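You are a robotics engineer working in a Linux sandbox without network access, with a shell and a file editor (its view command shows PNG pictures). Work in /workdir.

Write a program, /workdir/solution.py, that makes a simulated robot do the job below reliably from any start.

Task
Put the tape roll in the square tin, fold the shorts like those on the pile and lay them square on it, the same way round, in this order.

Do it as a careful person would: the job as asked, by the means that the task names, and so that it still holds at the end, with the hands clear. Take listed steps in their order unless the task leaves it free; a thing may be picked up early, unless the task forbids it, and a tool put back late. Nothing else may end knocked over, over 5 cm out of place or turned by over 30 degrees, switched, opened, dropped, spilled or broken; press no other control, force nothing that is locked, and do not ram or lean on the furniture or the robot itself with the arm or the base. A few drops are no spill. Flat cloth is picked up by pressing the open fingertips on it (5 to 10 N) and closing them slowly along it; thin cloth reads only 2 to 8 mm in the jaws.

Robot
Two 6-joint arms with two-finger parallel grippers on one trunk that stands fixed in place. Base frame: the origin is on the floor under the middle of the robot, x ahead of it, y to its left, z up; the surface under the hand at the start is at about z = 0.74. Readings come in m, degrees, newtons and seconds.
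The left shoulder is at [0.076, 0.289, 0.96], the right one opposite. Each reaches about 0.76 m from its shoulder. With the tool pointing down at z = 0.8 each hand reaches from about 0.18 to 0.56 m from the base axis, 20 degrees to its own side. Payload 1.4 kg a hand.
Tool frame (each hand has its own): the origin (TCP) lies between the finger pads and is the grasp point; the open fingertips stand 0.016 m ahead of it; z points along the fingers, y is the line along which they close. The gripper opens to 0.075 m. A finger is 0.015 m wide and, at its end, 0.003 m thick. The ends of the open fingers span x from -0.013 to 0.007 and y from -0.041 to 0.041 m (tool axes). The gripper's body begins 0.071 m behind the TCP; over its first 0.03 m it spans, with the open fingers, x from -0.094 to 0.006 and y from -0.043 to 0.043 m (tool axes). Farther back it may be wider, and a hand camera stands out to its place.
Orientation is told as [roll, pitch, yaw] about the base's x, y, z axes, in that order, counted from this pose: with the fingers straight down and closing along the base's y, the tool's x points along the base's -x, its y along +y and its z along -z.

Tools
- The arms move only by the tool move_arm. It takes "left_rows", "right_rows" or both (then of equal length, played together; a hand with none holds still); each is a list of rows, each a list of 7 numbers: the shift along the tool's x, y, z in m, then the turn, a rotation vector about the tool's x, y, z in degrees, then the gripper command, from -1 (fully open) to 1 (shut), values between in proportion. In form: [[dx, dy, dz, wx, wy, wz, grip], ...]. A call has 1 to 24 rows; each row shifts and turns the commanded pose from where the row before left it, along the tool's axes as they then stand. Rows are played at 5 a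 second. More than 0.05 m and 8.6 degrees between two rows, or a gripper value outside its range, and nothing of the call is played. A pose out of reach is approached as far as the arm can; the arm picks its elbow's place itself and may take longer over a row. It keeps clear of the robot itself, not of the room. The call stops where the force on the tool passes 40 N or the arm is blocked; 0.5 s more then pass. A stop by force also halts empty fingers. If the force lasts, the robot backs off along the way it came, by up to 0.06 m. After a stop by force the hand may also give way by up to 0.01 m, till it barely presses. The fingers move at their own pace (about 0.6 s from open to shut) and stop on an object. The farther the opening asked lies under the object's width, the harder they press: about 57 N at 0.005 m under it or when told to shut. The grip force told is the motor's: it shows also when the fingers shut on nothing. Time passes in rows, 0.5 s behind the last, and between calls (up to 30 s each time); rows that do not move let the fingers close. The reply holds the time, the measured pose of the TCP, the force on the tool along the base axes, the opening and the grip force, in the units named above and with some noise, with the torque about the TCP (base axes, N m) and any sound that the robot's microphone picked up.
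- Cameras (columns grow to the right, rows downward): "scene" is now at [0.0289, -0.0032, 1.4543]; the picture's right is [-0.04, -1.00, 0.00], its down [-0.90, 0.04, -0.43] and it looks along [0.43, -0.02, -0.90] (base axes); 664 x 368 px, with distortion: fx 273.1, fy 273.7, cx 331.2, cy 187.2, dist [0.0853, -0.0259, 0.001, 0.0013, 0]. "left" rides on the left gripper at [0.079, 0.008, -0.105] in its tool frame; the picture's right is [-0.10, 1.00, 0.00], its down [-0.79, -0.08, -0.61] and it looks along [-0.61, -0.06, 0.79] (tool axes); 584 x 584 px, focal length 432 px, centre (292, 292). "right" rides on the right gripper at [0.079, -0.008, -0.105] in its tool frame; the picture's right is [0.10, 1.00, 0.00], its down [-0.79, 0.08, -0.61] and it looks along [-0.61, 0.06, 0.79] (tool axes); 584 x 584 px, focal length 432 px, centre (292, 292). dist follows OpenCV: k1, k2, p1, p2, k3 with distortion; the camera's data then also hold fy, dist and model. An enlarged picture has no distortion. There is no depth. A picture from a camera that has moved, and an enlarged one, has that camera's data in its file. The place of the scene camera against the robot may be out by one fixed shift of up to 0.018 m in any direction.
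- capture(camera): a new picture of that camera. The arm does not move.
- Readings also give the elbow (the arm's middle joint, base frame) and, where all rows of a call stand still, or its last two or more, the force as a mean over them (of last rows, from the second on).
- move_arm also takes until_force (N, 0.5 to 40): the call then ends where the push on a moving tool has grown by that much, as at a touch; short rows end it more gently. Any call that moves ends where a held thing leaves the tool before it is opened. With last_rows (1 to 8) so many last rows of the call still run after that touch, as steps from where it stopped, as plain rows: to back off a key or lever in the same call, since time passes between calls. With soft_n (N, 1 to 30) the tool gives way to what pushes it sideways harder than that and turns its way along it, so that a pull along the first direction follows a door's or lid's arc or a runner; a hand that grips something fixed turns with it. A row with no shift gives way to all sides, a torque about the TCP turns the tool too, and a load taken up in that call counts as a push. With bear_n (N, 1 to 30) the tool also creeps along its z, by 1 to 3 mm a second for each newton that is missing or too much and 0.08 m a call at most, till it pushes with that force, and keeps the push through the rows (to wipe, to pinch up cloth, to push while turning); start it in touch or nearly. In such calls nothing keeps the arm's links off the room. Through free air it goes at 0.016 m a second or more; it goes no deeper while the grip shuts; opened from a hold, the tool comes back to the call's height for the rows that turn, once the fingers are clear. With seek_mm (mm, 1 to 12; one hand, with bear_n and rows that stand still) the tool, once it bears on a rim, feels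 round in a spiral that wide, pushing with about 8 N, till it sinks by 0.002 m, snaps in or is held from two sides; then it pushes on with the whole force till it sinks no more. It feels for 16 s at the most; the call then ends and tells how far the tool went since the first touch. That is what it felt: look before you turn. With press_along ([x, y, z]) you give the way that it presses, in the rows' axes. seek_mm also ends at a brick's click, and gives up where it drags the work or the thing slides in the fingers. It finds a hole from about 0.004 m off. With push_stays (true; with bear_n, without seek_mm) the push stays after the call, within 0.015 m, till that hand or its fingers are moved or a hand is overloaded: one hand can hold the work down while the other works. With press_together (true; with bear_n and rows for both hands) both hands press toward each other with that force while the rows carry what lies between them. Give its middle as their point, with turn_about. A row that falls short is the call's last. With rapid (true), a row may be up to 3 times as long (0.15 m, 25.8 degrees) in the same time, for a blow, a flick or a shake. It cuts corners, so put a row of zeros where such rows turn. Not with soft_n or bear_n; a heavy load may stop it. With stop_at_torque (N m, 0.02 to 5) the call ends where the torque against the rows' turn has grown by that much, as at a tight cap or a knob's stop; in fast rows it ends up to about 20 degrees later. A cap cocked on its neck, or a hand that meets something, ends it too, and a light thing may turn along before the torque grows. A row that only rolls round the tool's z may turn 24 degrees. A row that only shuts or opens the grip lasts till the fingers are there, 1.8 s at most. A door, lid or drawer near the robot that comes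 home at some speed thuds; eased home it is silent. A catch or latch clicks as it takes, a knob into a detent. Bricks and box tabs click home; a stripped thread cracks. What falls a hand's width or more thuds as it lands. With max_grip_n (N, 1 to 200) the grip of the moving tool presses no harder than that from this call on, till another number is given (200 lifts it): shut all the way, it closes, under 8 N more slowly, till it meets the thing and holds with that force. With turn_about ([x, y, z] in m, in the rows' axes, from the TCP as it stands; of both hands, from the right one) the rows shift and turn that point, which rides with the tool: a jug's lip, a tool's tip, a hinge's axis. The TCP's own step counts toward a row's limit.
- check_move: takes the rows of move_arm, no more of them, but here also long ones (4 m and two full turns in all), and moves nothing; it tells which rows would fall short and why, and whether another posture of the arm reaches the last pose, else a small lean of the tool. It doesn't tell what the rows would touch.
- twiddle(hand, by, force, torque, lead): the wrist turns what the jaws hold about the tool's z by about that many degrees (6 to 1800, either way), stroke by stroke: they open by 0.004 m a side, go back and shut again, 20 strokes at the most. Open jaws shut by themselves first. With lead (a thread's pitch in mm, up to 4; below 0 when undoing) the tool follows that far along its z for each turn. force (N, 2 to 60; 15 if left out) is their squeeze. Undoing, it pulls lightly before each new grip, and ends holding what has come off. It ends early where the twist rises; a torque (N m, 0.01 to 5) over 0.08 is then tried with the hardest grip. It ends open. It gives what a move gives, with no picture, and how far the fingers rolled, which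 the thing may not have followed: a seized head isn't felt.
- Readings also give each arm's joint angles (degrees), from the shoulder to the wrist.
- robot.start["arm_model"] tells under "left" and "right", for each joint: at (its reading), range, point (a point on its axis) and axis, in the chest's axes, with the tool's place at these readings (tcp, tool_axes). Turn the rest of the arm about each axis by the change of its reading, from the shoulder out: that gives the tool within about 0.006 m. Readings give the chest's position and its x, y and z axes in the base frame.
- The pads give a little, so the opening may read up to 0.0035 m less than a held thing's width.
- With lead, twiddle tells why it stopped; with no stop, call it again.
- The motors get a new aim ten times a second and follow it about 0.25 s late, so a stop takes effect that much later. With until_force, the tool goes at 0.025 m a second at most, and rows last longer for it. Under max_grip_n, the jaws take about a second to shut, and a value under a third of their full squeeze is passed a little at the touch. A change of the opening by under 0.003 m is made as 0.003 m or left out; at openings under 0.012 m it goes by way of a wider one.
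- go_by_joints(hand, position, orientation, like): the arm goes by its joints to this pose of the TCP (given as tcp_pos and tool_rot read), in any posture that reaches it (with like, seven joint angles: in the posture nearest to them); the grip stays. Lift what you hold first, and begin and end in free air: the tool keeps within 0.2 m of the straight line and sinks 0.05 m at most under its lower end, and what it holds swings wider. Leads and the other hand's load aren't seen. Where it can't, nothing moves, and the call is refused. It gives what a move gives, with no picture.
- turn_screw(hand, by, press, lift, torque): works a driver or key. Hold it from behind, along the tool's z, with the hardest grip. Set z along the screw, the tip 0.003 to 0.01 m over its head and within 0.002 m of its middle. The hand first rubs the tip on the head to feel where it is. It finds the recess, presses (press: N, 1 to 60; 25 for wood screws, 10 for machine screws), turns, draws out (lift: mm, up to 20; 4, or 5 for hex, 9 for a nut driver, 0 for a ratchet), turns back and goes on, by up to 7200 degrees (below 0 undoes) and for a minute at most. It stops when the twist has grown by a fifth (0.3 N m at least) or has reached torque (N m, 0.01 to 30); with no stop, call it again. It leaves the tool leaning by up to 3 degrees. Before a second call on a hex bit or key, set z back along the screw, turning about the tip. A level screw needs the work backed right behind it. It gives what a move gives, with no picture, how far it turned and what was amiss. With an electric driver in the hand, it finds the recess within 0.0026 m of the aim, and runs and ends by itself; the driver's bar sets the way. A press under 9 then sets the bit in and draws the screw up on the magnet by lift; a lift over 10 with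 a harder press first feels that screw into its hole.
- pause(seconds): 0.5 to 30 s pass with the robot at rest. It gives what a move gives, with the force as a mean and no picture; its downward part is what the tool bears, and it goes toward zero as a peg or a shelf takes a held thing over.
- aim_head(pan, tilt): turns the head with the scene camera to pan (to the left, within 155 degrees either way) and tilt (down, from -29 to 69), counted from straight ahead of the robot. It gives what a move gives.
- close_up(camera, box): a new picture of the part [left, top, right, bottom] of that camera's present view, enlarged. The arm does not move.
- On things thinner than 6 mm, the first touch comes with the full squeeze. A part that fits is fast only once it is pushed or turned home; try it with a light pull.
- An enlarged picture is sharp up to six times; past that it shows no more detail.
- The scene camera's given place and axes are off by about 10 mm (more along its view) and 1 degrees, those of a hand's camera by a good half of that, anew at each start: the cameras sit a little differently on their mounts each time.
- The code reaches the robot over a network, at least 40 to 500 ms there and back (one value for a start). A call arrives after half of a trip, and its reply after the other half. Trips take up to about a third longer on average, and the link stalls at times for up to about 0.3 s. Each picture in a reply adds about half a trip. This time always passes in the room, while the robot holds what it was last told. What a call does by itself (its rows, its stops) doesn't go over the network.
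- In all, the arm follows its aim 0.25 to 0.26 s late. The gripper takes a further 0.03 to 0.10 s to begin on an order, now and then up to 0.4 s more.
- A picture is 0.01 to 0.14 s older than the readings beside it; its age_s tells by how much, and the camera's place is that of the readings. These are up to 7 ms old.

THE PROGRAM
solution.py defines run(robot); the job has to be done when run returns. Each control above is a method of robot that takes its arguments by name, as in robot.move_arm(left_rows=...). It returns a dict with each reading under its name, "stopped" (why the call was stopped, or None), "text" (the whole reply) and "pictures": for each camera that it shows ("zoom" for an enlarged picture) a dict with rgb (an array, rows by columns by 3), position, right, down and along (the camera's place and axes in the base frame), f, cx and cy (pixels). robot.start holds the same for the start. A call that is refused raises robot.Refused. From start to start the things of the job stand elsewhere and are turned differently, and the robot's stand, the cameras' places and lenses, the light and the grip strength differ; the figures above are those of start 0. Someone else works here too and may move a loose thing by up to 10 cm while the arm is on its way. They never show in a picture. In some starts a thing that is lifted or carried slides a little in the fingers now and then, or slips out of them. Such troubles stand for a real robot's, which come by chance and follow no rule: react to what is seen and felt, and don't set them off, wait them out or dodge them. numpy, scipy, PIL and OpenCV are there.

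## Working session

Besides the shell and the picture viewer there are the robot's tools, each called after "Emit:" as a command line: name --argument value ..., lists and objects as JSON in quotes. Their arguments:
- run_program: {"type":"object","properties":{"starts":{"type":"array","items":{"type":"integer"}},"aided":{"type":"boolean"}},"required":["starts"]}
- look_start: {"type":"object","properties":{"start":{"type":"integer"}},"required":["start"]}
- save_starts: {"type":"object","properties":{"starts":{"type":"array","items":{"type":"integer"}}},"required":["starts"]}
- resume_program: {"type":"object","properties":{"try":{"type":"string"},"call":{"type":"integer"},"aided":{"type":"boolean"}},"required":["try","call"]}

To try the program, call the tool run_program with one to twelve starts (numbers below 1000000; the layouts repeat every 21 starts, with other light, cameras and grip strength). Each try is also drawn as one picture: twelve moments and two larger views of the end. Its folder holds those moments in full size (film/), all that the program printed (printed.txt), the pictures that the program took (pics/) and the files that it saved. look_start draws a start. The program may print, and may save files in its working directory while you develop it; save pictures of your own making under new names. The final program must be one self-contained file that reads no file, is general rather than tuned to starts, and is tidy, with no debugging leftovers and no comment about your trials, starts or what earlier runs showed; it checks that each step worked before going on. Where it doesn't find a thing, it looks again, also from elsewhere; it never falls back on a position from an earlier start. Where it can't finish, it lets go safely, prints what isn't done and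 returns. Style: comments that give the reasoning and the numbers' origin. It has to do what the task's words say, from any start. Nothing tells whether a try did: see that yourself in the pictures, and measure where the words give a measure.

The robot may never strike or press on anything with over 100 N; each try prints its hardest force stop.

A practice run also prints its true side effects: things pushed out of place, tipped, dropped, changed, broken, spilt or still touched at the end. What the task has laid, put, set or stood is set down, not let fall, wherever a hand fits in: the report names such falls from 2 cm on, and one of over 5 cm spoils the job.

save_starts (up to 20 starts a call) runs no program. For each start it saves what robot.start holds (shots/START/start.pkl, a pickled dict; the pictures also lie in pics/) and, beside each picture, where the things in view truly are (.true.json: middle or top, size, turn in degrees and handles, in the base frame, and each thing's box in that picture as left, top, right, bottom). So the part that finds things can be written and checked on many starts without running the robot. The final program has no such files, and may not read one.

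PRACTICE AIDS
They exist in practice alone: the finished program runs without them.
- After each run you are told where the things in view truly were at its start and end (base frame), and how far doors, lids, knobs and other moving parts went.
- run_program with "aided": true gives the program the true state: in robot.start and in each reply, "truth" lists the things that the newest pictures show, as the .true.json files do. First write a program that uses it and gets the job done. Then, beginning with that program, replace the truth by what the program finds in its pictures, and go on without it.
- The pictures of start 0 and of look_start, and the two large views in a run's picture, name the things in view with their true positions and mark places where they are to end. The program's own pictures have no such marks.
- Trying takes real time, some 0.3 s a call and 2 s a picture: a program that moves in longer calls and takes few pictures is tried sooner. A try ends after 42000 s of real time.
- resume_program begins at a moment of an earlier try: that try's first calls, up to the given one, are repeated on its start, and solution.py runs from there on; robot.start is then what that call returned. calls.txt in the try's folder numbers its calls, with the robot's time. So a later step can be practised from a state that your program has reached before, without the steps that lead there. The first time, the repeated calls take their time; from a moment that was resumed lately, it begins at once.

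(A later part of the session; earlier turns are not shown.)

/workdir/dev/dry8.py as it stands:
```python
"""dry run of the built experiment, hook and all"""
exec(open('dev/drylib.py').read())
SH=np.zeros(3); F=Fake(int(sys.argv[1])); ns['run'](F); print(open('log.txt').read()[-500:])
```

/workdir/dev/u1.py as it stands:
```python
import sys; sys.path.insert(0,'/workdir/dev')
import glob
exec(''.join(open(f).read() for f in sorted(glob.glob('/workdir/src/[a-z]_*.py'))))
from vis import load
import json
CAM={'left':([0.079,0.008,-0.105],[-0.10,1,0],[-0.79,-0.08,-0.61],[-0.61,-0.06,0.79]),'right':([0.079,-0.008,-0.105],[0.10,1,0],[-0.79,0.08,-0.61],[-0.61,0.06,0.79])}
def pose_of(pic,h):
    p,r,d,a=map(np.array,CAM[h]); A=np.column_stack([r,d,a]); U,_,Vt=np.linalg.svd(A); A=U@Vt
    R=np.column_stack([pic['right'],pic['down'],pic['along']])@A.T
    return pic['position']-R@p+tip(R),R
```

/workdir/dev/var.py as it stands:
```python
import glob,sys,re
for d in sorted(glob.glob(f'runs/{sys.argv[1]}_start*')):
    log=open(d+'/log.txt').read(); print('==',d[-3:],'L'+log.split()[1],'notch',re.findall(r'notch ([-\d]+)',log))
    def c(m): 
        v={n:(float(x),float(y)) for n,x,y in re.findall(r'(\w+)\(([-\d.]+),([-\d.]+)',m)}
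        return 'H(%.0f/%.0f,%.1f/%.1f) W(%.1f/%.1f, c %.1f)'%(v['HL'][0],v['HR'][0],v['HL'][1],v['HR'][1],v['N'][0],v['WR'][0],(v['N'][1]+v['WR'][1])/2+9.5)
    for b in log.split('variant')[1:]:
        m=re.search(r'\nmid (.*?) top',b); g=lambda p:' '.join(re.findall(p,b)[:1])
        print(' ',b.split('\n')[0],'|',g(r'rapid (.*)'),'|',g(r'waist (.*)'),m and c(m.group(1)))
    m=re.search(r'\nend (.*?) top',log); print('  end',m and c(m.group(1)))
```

```bash
cd /workdir && cat src/c_vision.py; ls dev; cat dev/build.py
```

```text
# -------------------------------------------------------------------- vision

LENGTH = 0.47  # of the shorts, from the waist edge to the hems
# Their cut: one half of the outline, (along, across) from the middle of the waist edge round to the crotch.
PATTERN = np.array([(0, 0), (0, 0.15), (0.009, 0.195), (-0.038, 0.196), (-0.1, 0.232), (-0.18, 0.264), (-0.25, 0.28),
                    (-0.283, 0.283), (-0.305, 0.298), (-LENGTH, 0.314), (-LENGTH, 0.036), (-0.298, 0.017), (-0.281, 0)])
PLATE = 0.16  # the dark plate that carries the arms juts out this far, 0.11 above the table
CELL = 0.002  # of a top view: a little finer than the scene camera's pixels on the table


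def project(pic, points):
    d = np.asarray(points, float) - pic["position"]
    depth = np.maximum(d @ pic["along"], 1e-3)
    x, y = d @ pic["right"] / depth, d @ pic["down"] / depth
    if "dist" in pic:
        k1, k2, p1, p2, k3 = pic["dist"]
        r2 = np.minimum(x * x + y * y, 2.5)  # outside the picture the polynomial would fold back
        s = 1 + k1 * r2 + k2 * r2 ** 2 + k3 * r2 ** 3
        x, y = x * s + 2 * p1 * x * y + p2 * (r2 + 2 * x * x), y * s + p1 * (r2 + 2 * y * y) + 2 * p2 * x * y
    return np.stack([pic["f"] * x + pic["cx"], pic.get("fy", pic["f"]) * y + pic["cy"]], -1)


def ground(pic, pixels, z):
    """Where the rays through pixels of an undistorted picture meet the height z."""
    x, y = ((pixels - [pic["cx"], pic["cy"]]) / pic["f"]).T
    rays = pic["along"] + np.outer(x, pic["right"]) + np.outer(y, pic["down"])
    return pic["position"] + rays * ((z - pic["position"][2]) / np.minimum(rays[:, 2], -1e-3))[:, None]


def on_table(pic):
    """The place on the table for each pixel."""
    shape = pic["rgb"].shape
    return ground(pic, np.indices(shape[:2])[::-1].reshape(2, -1).T, TABLE).reshape(shape)


def camera_axes(pic):
    return np.array([pic["right"], pic["down"], pic["along"]])


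def moved(pic, shift, turn=(0, 0, 0), about=(0, 0, 0)):
    """The picture with its camera shifted, and turned (in radians) about a point."""
    Q = Rotation.from_rotvec(turn).as_matrix()
    return {**pic, "position": about + Q @ (np.asarray(pic["position"]) - about) + shift,
            **{k: Q @ pic[k] for k in ("right", "down", "along")}}


def channels(rgb):
    return np.moveaxis(cv2.GaussianBlur(np.asarray(rgb, np.float32), (0, 0), 0.8), -1, 0)


def blue(rgb):
    """Cloth. The colour tests are ratios, for any light, with a floor against grain."""
    r, g, b = channels(rgb)
    return np.uint8(b - np.maximum(r, g) > 7 + 0.11 * b)


def red(rgb):
    r, g, b = channels(rgb)
    return np.uint8(r - np.maximum(g, b) > 8 + 0.3 * r)


def square(size):
    return np.ones((size, size), np.uint8)


class TopView:
    """A picture redrawn from above, as if all in it lay at the height z."""

    def __init__(self, pic, z, low=(0.05, -0.7), high=(1.05, 0.8)):
        self.pic, self.low = pic, np.array(low[:2])
        X, Y = np.meshgrid(np.arange(low[0], high[0], CELL), np.arange(low[1], high[1], CELL))
        pixels = np.float32(project(pic, np.stack([X, Y, np.full_like(X, z)], -1)))
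        self.seen = cv2.remap(pic.get("free", np.ones(pic["rgb"].shape[:2], np.uint8)), pixels, None, cv2.INTER_NEAREST)
        self.rgb = cv2.remap(np.float32(pic["rgb"]), pixels, None, cv2.INTER_LINEAR)

    def cell(self, points):
        return (np.asarray(points)[..., :2] - self.low) / CELL

    def place(self, cells):
        xy = self.low + np.asarray(cells, float) * CELL
        return np.concatenate([xy, np.zeros_like(xy[..., :1])], -1)


def find_tape(pic, **region):
    """The middle of the red ring, 0.05 across and 0.019 high, or None."""
    view = TopView(pic, TABLE + 0.01, **region)
    rings = cv2.findContours(red(view.rgb), cv2.RETR_EXTERNAL, cv2.CHAIN_APPROX_NONE)[0]
    found = []
    for ring in rings:
        m = cv2.moments(cv2.convexHull(ring))
        area = m["m00"] * CELL ** 2  # 0.002 from above, more with its side in view
        if 0.0012 < area < 0.0045 and cv2.minEnclosingCircle(ring)[1] * CELL < 0.045:
            found.append((abs(area - 0.0025), view.place([m["m10"] / m["m00"], m["m01"] / m["m00"]])))
    return min(found, key=lambda f: f[0])[1] if found else None


def find_tin(pic, least, **region):
    """The middle and heading of the tin, or None.

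    Its colour is much like the table's, so it is found by its rim: four edges
    in a square of 0.108, 0.03 up, round a plain floor. Four clear edges score 1.
    """
    view = TopView(pic, TABLE + 0.03, **region)
    usable = cv2.erode(view.seen & ~(blue(view.rgb) | red(view.rgb)), square(7))
    gy, gx = np.gradient(np.log(channels(view.rgb)[0] + 15) / 0.05)
    X, Y = np.meshgrid(*[np.arange(-40, 41) * CELL] * 2)

    def mean(contrast, where):
        return cv2.filter2D(np.float32(np.tanh(np.maximum(contrast, 0)) * usable), -1,
                            np.float32(where / where.sum()), borderType=cv2.BORDER_CONSTANT).clip(0)

    clutter = mean(np.hypot(gx, gy), np.hypot(X, Y) < 0.03)
    best = None
    for heading in range(-45, 45, 5):
        sides = [mean(abs(c * gx + s * gy) - abs(c * gy - s * gx),
                      (abs(c * X + s * Y - 0.054) < 0.0026) & (abs(c * Y - s * X) < 0.046))
                 for c, s, _ in (axes(heading + a)[0] for a in (0, 90, 180, 270))]
        _, score, _, cell = cv2.minMaxLoc(np.mean(np.sqrt(sides), axis=0) ** 2 - 0.5 * clutter)
        if score > least:
            least, best = score, (view.place(cell), heading)
    return best


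class Cloth:
    """A patch of cloth in a scene picture, taken as an upright slab between two heights."""

    def __init__(self, view, contour, levels):
        self.view, self.levels = view, levels
        self.outline = view.place(contour[:, 0])
        self.area = cv2.contourArea(contour) * CELL ** 2
        self.mask = mask = cv2.drawContours(np.zeros_like(view.seen), [contour], 0, 1, -1)
        outside, inside = (cv2.distanceTransform(m, cv2.DIST_L2, cv2.DIST_MASK_PRECISE) for m in (1 - mask, mask))
        self.field = cv2.GaussianBlur(outside - inside, (0, 0), 1.0) * CELL

    def distance(self, points):
        """How far the points lie outside the outline; below 0 inside."""
        cells = self.view.cell(points)[:, ::-1]
        within = np.clip(cells, 0, np.array(self.field.shape) - 1)
        return map_coordinates(self.field, within.T, order=1) + norm(cells - within) * CELL


def cloths(pic, low, high):
    """The garments that a scene picture shows whole, for edges this far above the table."""
    views = [TopView(pic, TABLE + z) for z in (low, high)]
    mask = cv2.morphologyEx(blue(views[0].rgb) & blue(views[1].rgb), cv2.MORPH_OPEN, square(3))
    found = [Cloth(views[0], c, (TABLE + low, TABLE + high))
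             for c in cv2.findContours(mask, cv2.RETR_EXTERNAL, cv2.CHAIN_APPROX_NONE)[0]
             if cv2.contourArea(c) * CELL ** 2 > 0.04]  # folded shorts cover 0.07 square metres
    return [c for c in found if views[0].seen[cv2.dilate(c.mask, square(5)) > 0].all()]


def edge(outline, out, start, end):
    """A point on the outline's side that faces `out`, between two fractions of its breadth, and its normal."""
    along = outline @ np.cross(Z, out)
    cuts = along.min() + np.ptp(along) * np.linspace(start, end, 16)
    strips = (outline[(along >= a) & (along <= b)] for a, b in zip(cuts, cuts[1:]))
    points = np.array([strip[np.argmax(strip @ out)] for strip in strips if len(strip)])
    dx, dy, x, y = cv2.fitLine(np.float32(points[:, :2] * 1000), cv2.DIST_HUBER, 0, 0.01, 0.001)[:, 0]
    normal = np.array([dy, -dx, 0], float)
    return np.array([x, y, 0]) / 1000, normal * np.sign(normal @ out)


class Frame:
    """Level axes that lie with a garment: u toward the waistband, v to the left."""

    def __init__(self, cloth, origin, heading):
        self.cloth, self.origin, self.heading = cloth, origin, heading
        self.u, self.v = axes(heading)

    def point(self, u, v, z=TABLE):
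        return at(self.origin + u * self.u + v * self.v, z)

    def coordinates(self, points):
        return (points - self.origin) @ self.u, (points - self.origin) @ self.v


def pile_frame(cloth):
    """From the pile's near left corner, where its two folds meet.

    The heading comes from the left and far sides: the near one also shows the lower pair.
    """
    outline = cloth.outline
    u, v = axes(min(range(-44, 45), key=lambda a: np.prod(np.ptp(outline @ np.transpose(axes(a)), axis=0))))
    near, (left, to_left), (_, ahead) = edge(outline, -u, 0.1, 0.8)[0], edge(outline, v, 0.15, 0.85), edge(outline, u, 0.5, 0.92)
    heading = (heading_of(to_left) - 90 + heading_of(ahead)) / 2
    u, v = axes(heading)
    return Frame(cloth, (near @ u) * u + (left @ v) * v, heading)


def fit_pattern(cloth):
    """The spread-out shorts' frame, and the rise and turn of the scene camera that give them their true cut.

    Uncorrected, that camera's errors stretch or shrink lengths on the table by some per cent.
    """
    camera = cloth.view.pic["position"]
    rays = cloth.outline[::8] + cloth.levels[0] * Z - camera
    corners, sides = PATTERN[:-1], np.diff(PATTERN, axis=0)

    def mismatch(x):
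        turned = Rotation.from_rotvec(at(x[4:], 0)).apply(rays)
        points = camera + turned * (rays[:, 2:] - x[3]) / turned[:, 2:]
        along, across = Frame(cloth, at(x, 0), x[2]).coordinates(points)
        offsets = np.c_[along, abs(across)][:, None] - corners
        feet = np.clip((offsets * sides).sum(-1) / norm(sides) ** 2, 0, 1)[..., None] * sides
        return np.r_[norm(offsets - feet).min(axis=1), 0.1 * x[3:]]

    waist, ahead = edge(cloth.outline, axes(0)[0], 0.38, 0.62)
    x = [*waist[:2], heading_of(ahead), 0, 0, 0]
    for stray in (0.01, 0.002):  # hidden or rumpled parts lie farther off, and count little
        x = least_squares(mismatch, x, x_scale=[1, 1, 100, 1, 1, 1], loss="cauchy", f_scale=stray).x
    return Frame(cloth, at(x, 0), x[2]), x[3], at(x[4:], 0)


def with_hems(cloth, shorts):
    """The shorts' patch, with the legs continued to their full length where the robot's dark plate hides them."""
    view = cloth.view
    bright = channels(view.rgb).min(axis=0)
    hidden = np.uint8(bright < 0.5 * np.median(bright[cv2.dilate(cloth.mask, square(21)) > cloth.mask]))
    hidden = cv2.dilate(cv2.morphologyEx(hidden & ~blue(view.rgb), cv2.MORPH_OPEN, square(11)), square(9))
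    rows, columns = np.indices(hidden.shape)
    u, v = shorts.coordinates(view.place(np.stack([columns, rows], -1)))
    mask = cloth.mask.copy()
    strips = np.round(v / CELL)
    legs = np.unique(strips[(mask > 0) & (cv2.dilate(hidden, square(7)) > 0)])
    mask[(hidden > 0) & np.isin(strips, legs) & (u > -LENGTH) & (u < -LENGTH / 2)] = 1
    return Cloth(view, max(cv2.findContours(mask, cv2.RETR_EXTERNAL, cv2.CHAIN_APPROX_NONE)[0], key=len), cloth.levels)


def mount_error(pic, point, R):
    """How far a hand's camera sits from its given place (tool axes), or None.

    It is the shift that puts the open fingertips where they show against cloth.
    """
    tips = np.array([point - tip(R) + R @ [0.007, y, 0.016] for y in (-0.039, 0.039)])
    bright = channels(pic["rgb"]).max(axis=0)
    cloth = cv2.medianBlur(blue(pic["rgb"]), 5)
    if not cloth.any():
        return None
    dark = cv2.morphologyEx(np.uint8(bright < np.median(bright[cloth > 0])) & ~cloth, cv2.MORPH_OPEN, square(7))
    seen = []
    for corner in project(pic, tips).astype(int) - 80:  # a centimetre of error is about 30 pixels
        _, labels, stats, _ = cv2.connectedComponentsWithStats(dark[corner[1]:corner[1] + 200, corner[0]:corner[0] + 160])
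        if len(stats) < 2:
            return None
        rows, columns = np.nonzero(labels == 1 + np.argmax(stats[1:, cv2.CC_STAT_AREA]))
        seen.append(corner + [columns[rows < rows.min() + 4].mean(), rows.min() - 1])
    fit = least_squares(lambda d: (project(moved(pic, R @ d), tips) - seen).ravel(), np.zeros(3), x_scale=0.01)
    return fit.x if abs(fit.fun).max() < 8 else None


def free_view(pic, point, R, opening):
    """The part of a hand's picture that its fingers and its body leave free."""
    def pixels(corners):
        return project(pic, point - tip(R) + np.array(corners) @ R.T).astype(np.int32)

    free = np.zeros(pic["rgb"].shape[:2], np.uint8)
    free[4:pixels([[0.006, 0, -0.045]])[0, 1], 4:-4] = 1
    finger = np.array([[0.007, 0.037, 0.016], [0.007, 0.042, 0.016], [-0.013, 0.036, 0.016],
                       [-0.05, 0.034, -0.06], [0.007, 0.066, -0.045]]) - [0, (OPEN - opening) / 2, 0]
    for side in (-1, 1):
        hull = cv2.convexHull(pixels(finger * [1, side, 1]))
        cv2.polylines(cv2.fillPoly(free, [hull], 0), [hull], True, 0, 30)
    return free


def cloth_mask(pic):
    """The cloth in a hand's picture, and where it could show."""
    cloth = cv2.medianBlur(blue(pic["rgb"]), 7)
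    bright = channels(pic["rgb"]).max(axis=0)
    bright /= np.percentile(bright[cloth > 0], 70) if cloth.any() else 255
    hidden = PLATE + (0.07 if pic["position"][0] < PLATE + 0.04 else -0.04)  # from behind its edge, the plate hides more
    plate = np.uint8((bright < 0.7) & (on_table(pic)[..., 0] < hidden)) & ~cloth
    free = pic["free"] & ~cv2.dilate(cv2.morphologyEx(plate, cv2.MORPH_OPEN, square(17)), square(21))
    # Deep shade on cloth and the gaps between its layers are too dark to show a colour.
    cloth |= (bright < 0.2) & cv2.dilate(cloth, square(61))
    cloth |= cv2.morphologyEx(cloth, cv2.MORPH_CLOSE, square(31)) & (bright < 0.5)
    patches = cv2.connectedComponents(free & ~cloth)[1]
    cloth |= (np.bincount(patches.ravel(), (bright < 0.5).ravel() - 0.9) > 0)[patches]
    patches = cv2.connectedComponents(cv2.morphologyEx(cloth & free, cv2.MORPH_CLOSE, square(9)))[1]
    large = np.bincount(patches.ravel(), blue(pic["rgb"]).ravel()) > 2000  # not the blue specks about the room
    return np.uint8(large[patches] & (patches > 0)), cv2.erode(free, square(5))


def fringe(pic, point):
    """How many pixels of cloth show between the lifted fingertips and the bare table.

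    A held edge is drawn in to the jaws; a ply that they have missed hangs far below them.
    """
    column, row = project(pic, point).astype(int)
    cloth = cv2.morphologyEx(cv2.medianBlur(blue(pic["rgb"]), 7), cv2.MORPH_CLOSE, square(11))[:row - 10]
    patches = cv2.connectedComponents(1 - cloth)[1]
    bare = np.argwhere(np.isin(patches, patches[0]) & (patches > 0))
    return norm(bare - [row, column]).min(initial=row)


def locate(pic, point, R, garments, likely=(0.02, 0.02, 0.009, 0.045, 0.045, 0.055)):
    """The true pose, among the scene picture's garments, of a hand that reads (point, R), or None.

    The hand is shifted, and turned about its wrist, where most of its error
    arises, till the cloth's edges in its picture fall on their outlines.
    The likely sizes of shift and turn are in m and radians.
    """
    cloth, free = cloth_mask(pic)
    wrist = point - (HAND + WRIST / 2) * R[:, 2]

    def sample(mask, spacing):
        pixels = np.argwhere(mask)[:, ::-1]
        return pixels[np.unique(pixels // spacing @ [1000, 1], return_index=True)[1]]

    def distance(error, pixels):
        """From the outlines, against the doubt that grows with slant (for the cloth's height) and range."""
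        camera = moved(pic, *np.split(error * likely, 2), wrist)
        rays = ground(camera, pixels, TABLE) - camera["position"]
        doubt = 0.001 + 0.003 * norm(rays[:, :2]) / abs(rays[:, 2]) + 0.005 * np.minimum(norm(rays), 0.6)
        return np.min([g.distance(ground(camera, pixels, z)) for g in garments for z in g.levels], axis=0) / doubt

    area, rim = sample(free, 20), sample((cv2.dilate(cloth, square(3)) - cloth) & free, 10)
    if len(rim) < 25:
        return None
    sign = np.where(cloth[area[:, 1], area[:, 0]], 1, -1)

    def refined(error):
        """Neighbours on an edge err alike, so each counts half; the arctangent mutes strays, gently at first."""
        for reach in (2, 1):
            fit = least_squares(lambda e: np.r_[reach * np.arctan(distance(e, rim) / 2 / reach), e], error, max_nfev=20)
            error = fit.x
        return fit

    # An outline with steps in it nearly fits in several ways, so the best of many guesses are all followed up.
    guesses = sorted(np.random.default_rng(0).normal(size=(400, 6)) * [1.5, 1.5, 1, 1, 1, 1],
                     key=lambda error: np.clip(distance(error, area) * sign, 0, 3).sum() + error @ error)
    fit = min(map(refined, guesses[:12]), key=lambda f: f.cost)
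    shift, turn = np.split(fit.x * likely, 2)
    Q = Rotation.from_rotvec(turn).as_matrix()
    fitting = np.mean(abs(distance(fit.x, rim)) < 1.5)
    effect = np.c_[np.eye(3), np.cross(np.eye(3), point - wrist).T] * likely
    unsure = np.sqrt(np.diag(effect @ np.linalg.inv(fit.jac.T @ fit.jac) @ effect.T))  # large along a lone straight edge
    return (wrist + shift + Q @ (point - wrist), Q @ R) if fitting > 0.7 and unsure.max() < 0.009 else None
areas.py
build.py
calib.py
chain.py
chain2.py
chain3.py
dry.py
dry2.py
dry3.py
dry4.py
dry5.py
dry6.py
dry7.py
dry8.py
dry9.py
drylib.py
e1.py
e10.py
e2.py
e2b.py
e3.py
e4.py
e5.py
e6.py
e7.py
e8.py
e9.py
ed.py
flat.pkl
gap.py
hist.py
hook.py
kin.py
layouts.pkl
lib0.py
lib1.py
lifts.pkl
loc.py
loc2.py
loc3.py
loc4.py
loc5.py
loc6.py
loc7.py
logs.sh
m2.py
mid.py
mont.py
n1.py
n2.py
n3.py
opt.py
opt3.py
opt4.py
own.npy
p1.py
p2.py
p3.py
p4.py
p5.py
p5b.py
p6.py
p7.py
par.npy
par1.npy
par2.npy
piles.py
pin.py
q1.py
q2.py
q3.py
q4.py
q5.py
q6.py
r1.py
r2.py
r3.py
sc1.py
sc2.py
sc3.py
see1.py
see2.py
swt.py
t1.py
t2.py
t3.py
t4.py
t5.py
t6.py
thr.py
tin1.py
tops.py
u1.py
var.py
vis.py
w1.py
w2.py
"""build.py [experiment] : joins the parts into solution.py"""
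import sys,glob,pickle
s=''.join(open(f).read() for f in sorted(glob.glob('/workdir/src/[a-z]_*.py')))
if len(sys.argv)>1:
    L=pickle.load(open('/workdir/dev/layouts.pkl','rb'))
    s+=open('/workdir/dev/hook.py').read().replace('@PILES@',str([[round(float(x),4) for x in (*L[k]['o'][:2],L[k]['ppsi'])] for k in range(20)]))+open(f'/workdir/dev/{sys.argv[1]}.py').read()
open('/workdir/solution.py','w').write(s)
```

```bash
cd /workdir && cat dev/e6.py 2>/dev/null || ls dev/exp*; python dev/build.py e6 && timeout 500 python dev/dry8.py 12 | tail -20
```

```text
def pile_of(): return G.pile if G.k is not None else G.seen
def _taken(s, r): G.seen = r[0]; log("  lifted", widths())
wrap(Job, "take_up", _taken)
wrap(Job, "fold_in_half", lambda s, r: G.k is None or report("folded", G.shorts))
wrap(Job, "swing_down", lambda s, r, swing: log("landed", mm(G.seen.coordinates(swing[-1]["left"][0])), widths()))
def _mid(s, r, pile):
    log("  waist", r and round(r * 1000)); report("mid", pile_of())
wrap(Job, "waist_offset", _mid)
_check = Job.check_stack
def _c(s, pile):
    s.arms.park(); report("end", pile_of()); _check(s, pile)
Job.check_stack = _c
wrap(Job, "resight", lambda s, r, h, pile: log("at", h[0], mm([*pile.coordinates(at(r, 0)), r[2] - PILE_TOP])))
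_notch = fringe
def fringe(*a):
    r = _notch(*a); log("notch", r); G.k is None or report("up", G.shorts); return r
ight l(0,-0,-0)(-0,-0,0)
  pinch l w=14.0 d=(-7,-8,-19) r=[-2  2  0]
folded HL(-0.2,31.7,0.7) HR(0.2,-31.7,0.6) WR(48.0,-19.7,0.7) WL(47.8,19.7,1.1) N(48.0,0.2,0.2) top 0.758 1.0 w (750,750)
  sight l(0,0,-0)(-0,-0,0) r(-0,0,-0)(-0,-0,-0)
  sight l(0,0,-0)(-0,-0,0) r(-0,0,-0)(-0,-0,-0)
  pinch l w=14.0 d=(-29,19,-75) r=[ 4 13  0] r w=14.0 d=(-52,-51,-123) r=[-12  17  -1]
  lifted (140,140)
    rapid 6 2.0
landed (68,-8) (140,140)
at l (53,3,26)
at r (42,-290,26)
at l (32,3,22)
at r (21,-290,22)
```

Emit:
run_program --starts '[180,189,174,195,196,204,198,239,250,235,232,233]' --aided true

```text
start 180: the program ran to its end; ended at 140 s after 87 calls; force stops 0; side effects: none; picture: runs/034_start180/film.png
truly, at the start (base frame, m): tape roll middle [0.346, -0.155, 0.749], turned 104.0 degrees; tin top [0.469, -0.322, 0.744], turned -85.0 degrees; blue work shorts middle [0.543, 0.247, 0.743], its own corners (two of the hem, then the upper outer ends) [[0.278, 0.542, 0.747], [0.334, -0.09, 0.746], [0.801, 0.07, 0.747], [0.766, 0.462, 0.751]], the middle of its top edge [0.784, 0.268, 0.742], 100% lying open; square tin middle [0.469, -0.322, 0.755], turned -85.0 degrees
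truly, at the end (base frame, m): tape roll middle [0.469, -0.322, 0.753], turned 36.0 degrees; tin top [0.469, -0.322, 0.744], turned -85.0 degrees; blue work shorts middle [0.728, -0.206, 0.782], its own corners (two of the hem, then the upper outer ends) [[0.744, -0.364, 0.773], [0.777, -0.389, 0.769], [0.843, -0.332, 0.773], [0.854, -0.291, 0.793]], the middle of its top edge [0.911, -0.144, 0.774], 31% lying open

start 189: the program ran to its end; ended at 146 s after 97 calls; force stops 0; side effects: none; picture: runs/034_start189/film.png
truly, at the start (base frame, m): tape roll middle [0.384, -0.188, 0.749], turned -75.0 degrees; tin top [0.383, -0.368, 0.744], turned -93.0 degrees; blue work shorts middle [0.534, 0.186, 0.743], its own corners (two of the hem, then the upper outer ends) [[0.312, 0.514, 0.747], [0.281, -0.119, 0.746], [0.765, -0.025, 0.747], [0.784, 0.368, 0.751]], the middle of its top edge [0.776, 0.174, 0.742], 100% lying open; square tin middle [0.383, -0.368, 0.755], turned -93.0 degrees; folded work shorts middle [0.675, -0.322, 0.764], turned -88.0 degrees; folded work shorts middle [0.669, -0.332, 0.748], turned -90.0 degrees
truly, at the end (base frame, m): tape roll middle [0.381, -0.364, 0.753], turned -141.0 degrees; tin top [0.383, -0.368, 0.744], turned -93.0 degrees; blue work shorts middle [0.658, -0.313, 0.782], its own corners (two of the hem, then the upper outer ends) [[0.721, -0.459, 0.773], [0.753, -0.467, 0.764], [0.82, -0.361, 0.775], [0.806, -0.342, 0.791]], the middle of its top edge [0.789, -0.165, 0.778], 32% lying open; square tin middle [0.383, -0.368, 0.755], turned -93.0 degrees

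start 174: the program ran to its end; ended at 151 s after 96 calls; force stops 0; side effects: none; picture: runs/034_start174/film.png
truly, at the start (base frame, m): tape roll middle [0.341, -0.273, 0.749], turned 86.0 degrees; tin top [0.435, -0.395, 0.744], turned -88.0 degrees; blue work shorts middle [0.534, 0.17, 0.743], its own corners (two of the hem, then the upper outer ends) [[0.283, 0.477, 0.747], [0.31, -0.157, 0.746], [0.784, -0.018, 0.747], [0.767, 0.375, 0.751]], the middle of its top edge [0.776, 0.18, 0.742], 100% lying open; square tin middle [0.435, -0.395, 0.755], turned -88.0 degrees; folded work shorts middle [0.683, -0.323, 0.764], turned -74.0 degrees; folded work shorts middle [0.68, -0.328, 0.748], turned -77.0 degrees
truly, at the end (base frame, m): tape roll middle [0.441, -0.395, 0.753], turned 68.0 degrees; tin top [0.435, -0.395, 0.744], turned -88.0 degrees; blue work shorts middle [0.66, -0.31, 0.781], its own corners (two of the hem, then the upper outer ends) [[0.724, -0.444, 0.773], [0.778, -0.455, 0.778], [0.841, -0.306, 0.772], [0.817, -0.303, 0.794]], the middle of its top edge [0.761, -0.13, 0.788], 33% lying open; square tin middle [0.435, -0.395, 0.755], turned -88.0 degrees

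start 195: the program ran to its end; ended at 135 s after 96 calls; force stops 0; side effects: none; picture: runs/034_start195/film.png
truly, at the start (base frame, m): tape roll middle [0.341, -0.273, 0.749], turned 86.0 degrees; tin top [0.435, -0.395, 0.744], turned -88.0 degrees; blue work shorts middle [0.534, 0.17, 0.743], its own corners (two of the hem, then the upper outer ends) [[0.283, 0.477, 0.747], [0.31, -0.157, 0.746], [0.784, -0.018, 0.747], [0.767, 0.375, 0.751]], the middle of its top edge [0.776, 0.18, 0.742], 100% lying open; square tin middle [0.435, -0.395, 0.755], turned -88.0 degrees; folded work shorts middle [0.683, -0.323, 0.764], turned -74.0 degrees; folded work shorts middle [0.68, -0.328, 0.748], turned -77.0 degrees
truly, at the end (base frame, m): tape roll middle [0.441, -0.392, 0.753], turned 87.0 degrees; tin top [0.435, -0.395, 0.744], turned -88.0 degrees; blue work shorts middle [0.658, -0.302, 0.781], its own corners (two of the hem, then the upper outer ends) [[0.722, -0.436, 0.773], [0.78, -0.445, 0.773], [0.835, -0.298, 0.774], [0.814, -0.304, 0.793]], the middle of its top edge [0.763, -0.124, 0.79], 33% lying open; square tin middle [0.435, -0.395, 0.755], turned -88.0 degrees

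start 196: the program ran to its end; ended at 127 s after 88 calls; force stops 0; side effects: none; picture: runs/034_start196/film.png
truly, at the start (base frame, m): tape roll middle [0.437, -0.116, 0.749], turned -74.0 degrees; tin top [0.491, -0.24, 0.744], turned -80.0 degrees; blue work shorts middle [0.512, 0.333, 0.743], its own corners (two of the hem, then the upper outer ends) [[0.22, 0.602, 0.747], [0.334, -0.022, 0.746], [0.785, 0.181, 0.747], [0.713, 0.568, 0.751]], the middle of its top edge [0.749, 0.376, 0.742], 100% lying open; square tin middle [0.491, -0.24, 0.755], turned -80.0 degrees
truly, at the end (base frame, m): tape roll middle [0.49, -0.241, 0.753], turned -79.0 degrees; tin top [0.491, -0.24, 0.744], turned -80.0 degrees; blue work shorts middle [0.706, -0.11, 0.782], its own corners (two of the hem, then the upper outer ends) [[0.793, -0.27, 0.774], [0.827, -0.246, 0.78], [0.873, -0.136, 0.775], [0.852, -0.147, 0.789]], the middle of its top edge [0.83, 0.043, 0.794], 32% lying open

start 204: the program ran to its end; ended at 149 s after 91 calls; force stops 0; side effects: none; picture: runs/034_start204/film.png
truly, at the start (base frame, m): tape roll middle [0.337, -0.26, 0.749], turned 36.0 degrees; tin top [0.278, -0.398, 0.744], turned -103.0 degrees; blue work shorts middle [0.525, 0.119, 0.743], its own corners (two of the hem, then the upper outer ends) [[0.366, 0.482, 0.747], [0.221, -0.136, 0.746], [0.715, -0.129, 0.747], [0.804, 0.253, 0.751]], the middle of its top edge [0.761, 0.064, 0.742], 100% lying open; square tin middle [0.278, -0.398, 0.755], turned -103.0 degrees; folded work shorts middle [0.564, -0.389, 0.764], turned -85.0 degrees; folded work shorts middle [0.557, -0.39, 0.748], turned -88.0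 degrees
truly, at the end (base frame, m): tape roll middle [0.28, -0.399, 0.753], turned -27.0 degrees; tin top [0.278, -0.398, 0.744], turned -103.0 degrees; blue work shorts middle [0.546, -0.382, 0.781], its own corners (two of the hem, then the upper outer ends) [[0.616, -0.538, 0.773], [0.634, -0.553, 0.79], [0.71, -0.425, 0.775], [0.691, -0.413, 0.79]], the middle of its top edge [0.678, -0.231, 0.785], 32% lying open; square tin middle [0.278, -0.398, 0.755], turned -103.0 degrees

start 198: the program ran to its end; ended at 132 s after 90 calls; force stops 0; side effects: none; picture: runs/034_start198/film.png
truly, at the start (base frame, m): tape roll middle [0.24, -0.218, 0.749], turned -35.0 degrees; tin top [0.25, -0.324, 0.744], turned -4.0 degrees; blue work shorts middle [0.425, 0.165, 0.743], its own corners (two of the hem, then the upper outer ends) [[0.2, 0.491, 0.747], [0.174, -0.143, 0.746], [0.658, -0.043, 0.747], [0.673, 0.349, 0.751]], the middle of its top edge [0.666, 0.155, 0.742], 100% lying open; square tin middle [0.25, -0.324, 0.755], turned -4.0 degrees; folded work shorts middle [0.508, -0.341, 0.764], turned -79.0 degrees; folded work shorts middle [0.504, -0.346, 0.748], turned -81.0 degrees
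truly, at the end (base frame, m): tape roll middle [0.247, -0.326, 0.753], turned -75.0 degrees; tin top [0.25, -0.324, 0.744], turned -4.0 degrees; blue work shorts middle [0.484, -0.33, 0.781], its own corners (two of the hem, then the upper outer ends) [[0.563, -0.484, 0.774], [0.6, -0.475, 0.784], [0.648, -0.374, 0.777], [0.633, -0.365, 0.791]], the middle of its top edge [0.617, -0.181, 0.784], 32% lying open; square tin middle [0.25, -0.324, 0.755], turned -4.0 degrees

start 239: the program ran to its end; ended at 129 s after 88 calls; force stops 0; side effects: none; picture: runs/034_start239/film.png
truly, at the start (base frame, m): tape roll middle [0.397, -0.055, 0.749], turned 12.0 degrees; tin top [0.491, -0.241, 0.744], turned -76.0 degrees; blue work shorts middle [0.477, 0.333, 0.743], its own corners (two of the hem, then the upper outer ends) [[0.17, 0.584, 0.747], [0.322, -0.032, 0.746], [0.759, 0.198, 0.747], [0.665, 0.579, 0.751]], the middle of its top edge [0.712, 0.39, 0.742], 100% lying open; square tin middle [0.491, -0.241, 0.755], turned -76.0 degrees
truly, at the end (base frame, m): tape roll middle [0.491, -0.241, 0.753], turned -26.0 degrees; tin top [0.491, -0.241, 0.744], turned -76.0 degrees; blue work shorts middle [0.702, -0.07, 0.781], its own corners (two of the hem, then the upper outer ends) [[0.796, -0.225, 0.775], [0.831, -0.199, 0.764], [0.866, -0.1, 0.772], [0.846, -0.099, 0.791]], the middle of its top edge [0.822, 0.088, 0.788], 32% lying open
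Not done: fold the shorts across and lay them square on the pile. Reason: the shorts stand out past the pile by 4 cm

start 250: the program ran to its end; ended at 131 s after 97 calls; force stops 0; side effects: none; picture: runs/034_start250/film.png
truly, at the start (base frame, m): tape roll middle [0.459, -0.12, 0.749], turned 123.0 degrees; tin top [0.455, -0.255, 0.744], turned -85.0 degrees; blue work shorts middle [0.532, 0.313, 0.743], its own corners (two of the hem, then the upper outer ends) [[0.268, 0.609, 0.747], [0.321, -0.023, 0.746], [0.789, 0.135, 0.747], [0.756, 0.527, 0.751]], the middle of its top edge [0.773, 0.333, 0.742], 100% lying open; square tin middle [0.455, -0.255, 0.755], turned -85.0 degrees
truly, at the end (base frame, m): tape roll middle [0.453, -0.262, 0.753], turned 131.0 degrees; tin top [0.455, -0.255, 0.744], turned -85.0 degrees; blue work shorts middle [0.765, -0.085, 0.781], its own corners (two of the hem, then the upper outer ends) [[0.834, -0.244, 0.773], [0.846, -0.256, 0.775], [0.927, -0.15, 0.773], [0.91, -0.132, 0.794]], the middle of its top edge [0.915, 0.047, 0.78], 32% lying open

start 235: the program ran to its end; ended at 150 s after 96 calls; force stops 0; side effects: none; picture: runs/034_start235/film.png
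truly, at the start (base frame, m): tape roll middle [0.391, -0.119, 0.749], turned 75.0 degrees; tin top [0.367, -0.285, 0.744], turned -93.0 degrees; blue work shorts middle [0.524, 0.266, 0.743], its own corners (two of the hem, then the upper outer ends) [[0.306, 0.597, 0.747], [0.267, -0.036, 0.746], [0.753, 0.053, 0.747], [0.777, 0.446, 0.751]], the middle of its top edge [0.766, 0.251, 0.742], 100% lying open; square tin middle [0.367, -0.285, 0.755], turned -93.0 degrees; folded work shorts middle [0.665, -0.221, 0.764], turned -102.0 degrees; folded work shorts middle [0.658, -0.224, 0.748], turned -104.0 degrees
truly, at the end (base frame, m): tape roll middle [0.368, -0.291, 0.753], turned 86.0 degrees; tin top [0.367, -0.285, 0.744], turned -94.0 degrees; blue work shorts middle [0.655, -0.199, 0.781], its own corners (two of the hem, then the upper outer ends) [[0.689, -0.362, 0.773], [0.692, -0.39, 0.781], [0.801, -0.291, 0.775], [0.783, -0.269, 0.791]], the middle of its top edge [0.823, -0.094, 0.783], 32% lying open

start 232: the program ran to its end; ended at 144 s after 90 calls; force stops 0; side effects: none; picture: runs/034_start232/film.png
truly, at the start (base frame, m): tape roll middle [0.308, -0.116, 0.749], turned 5.0 degrees; tin top [0.36, -0.309, 0.744], turned -92.0 degrees; blue work shorts middle [0.507, 0.245, 0.743], its own corners (two of the hem, then the upper outer ends) [[0.283, 0.572, 0.747], [0.256, -0.061, 0.746], [0.74, 0.037, 0.747], [0.756, 0.429, 0.751]], the middle of its top edge [0.749, 0.235, 0.742], 100% lying open; square tin middle [0.36, -0.309, 0.755], turned -92.0 degrees; folded work shorts middle [0.621, -0.229, 0.764], turned -90.0 degrees
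truly, at the end (base frame, m): tape roll middle [0.363, -0.313, 0.753], turned -2.0 degrees; tin top [0.36, -0.309, 0.744], turned -92.0 degrees; blue work shorts middle [0.613, -0.201, 0.782], its own corners (two of the hem, then the upper outer ends) [[0.69, -0.358, 0.773], [0.703, -0.355, 0.786], [0.761, -0.275, 0.775], [0.735, -0.288, 0.787]], the middle of its top edge [0.766, -0.104, 0.798], 30% lying open; square tin middle [0.36, -0.309, 0.755], turned -92.0 degrees

start 233: the program ran to its end; ended at 152 s after 92 calls; force stops 0; side effects: none; picture: runs/034_start233/film.png
truly, at the start (base frame, m): tape roll middle [0.365, -0.108, 0.749], turned -81.0 degrees; tin top [0.263, -0.305, 0.744], turned -103.0 degrees; blue work shorts middle [0.507, 0.214, 0.743], its own corners (two of the hem, then the upper outer ends) [[0.345, 0.576, 0.747], [0.205, -0.043, 0.746], [0.699, -0.033, 0.747], [0.785, 0.351, 0.751]], the middle of its top edge [0.743, 0.161, 0.742], 100% lying open; square tin middle [0.263, -0.305, 0.755], turned -103.0 degrees; folded work shorts middle [0.55, -0.284, 0.764], turned -90.0 degrees; folded work shorts middle [0.546, -0.289, 0.748], turned -93.0 degrees
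truly, at the end (base frame, m): tape roll middle [0.259, -0.314, 0.753], turned -128.0 degrees; tin top [0.263, -0.305, 0.744], turned -103.0 degrees; blue work shorts middle [0.534, -0.267, 0.782], its own corners (two of the hem, then the upper outer ends) [[0.582, -0.428, 0.773], [0.606, -0.443, 0.775], [0.696, -0.32, 0.776], [0.666, -0.325, 0.794]], the middle of its top edge [0.678, -0.138, 0.794], 32% lying open; front end shield middle [0.24, -0.864, 0.754], turned -103.0 degrees; square tin middle [0.263, -0.305, 0.755], turned -103.0 degrees; blue fan middle [0.375, -0.856, 0.748], turned -103.0 degrees; wound fan stator middle [0.215, -0.975, 0.763], turned -103.0 degrees
```

```bash
cd /workdir && python dev/var.py 034; python dev/piles.py 034 -1 4 0.001
```

```text
== 174 L6 notch ['61']
  end H(14/19,-27.6/-30.1) W(25.8/28.8, c 1.5)
== 180 L12 notch ['24']
  end H(17/21,-28.0/-29.5) W(27.7/26.0, c -2.8)
== 189 L0 notch ['44']
  end H(17/20,-28.7/-29.6) W(25.1/27.3, c 0.0)
== 195 L6 notch ['54']
  end H(14/19,-26.8/-29.2) W(26.2/28.4, c 2.3)
== 196 L7 notch ['20']
  end H(17/21,-29.2/-27.5) W(26.4/27.2, c 1.1)
== 198 L9 notch ['42']
  end H(16/20,-30.2/-30.0) W(27.2/26.5, c -1.8)
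== 204 L15 notch ['46']
  end H(17/19,-29.9/-31.5) W(25.7/27.3, c -0.1)
== 232 L1 notch ['53']
  end H(20/21,-28.0/-27.7) W(27.6/27.0, c -1.7)
== 233 L2 notch ['47']
  end H(16/19,-29.5/-31.1) W(26.0/27.7, c -0.2)
== 235 L4 notch ['37']
  end H(18/19,-28.8/-31.5) W(26.2/28.0, c -0.2)
== 239 L8 notch ['35']
  end H(15/19,-29.7/-27.9) W(24.2/24.3, c 0.2)
== 250 L19 notch ['35']
  end H(18/19,-28.6/-29.9) W(27.4/27.4, c -0.3)
```

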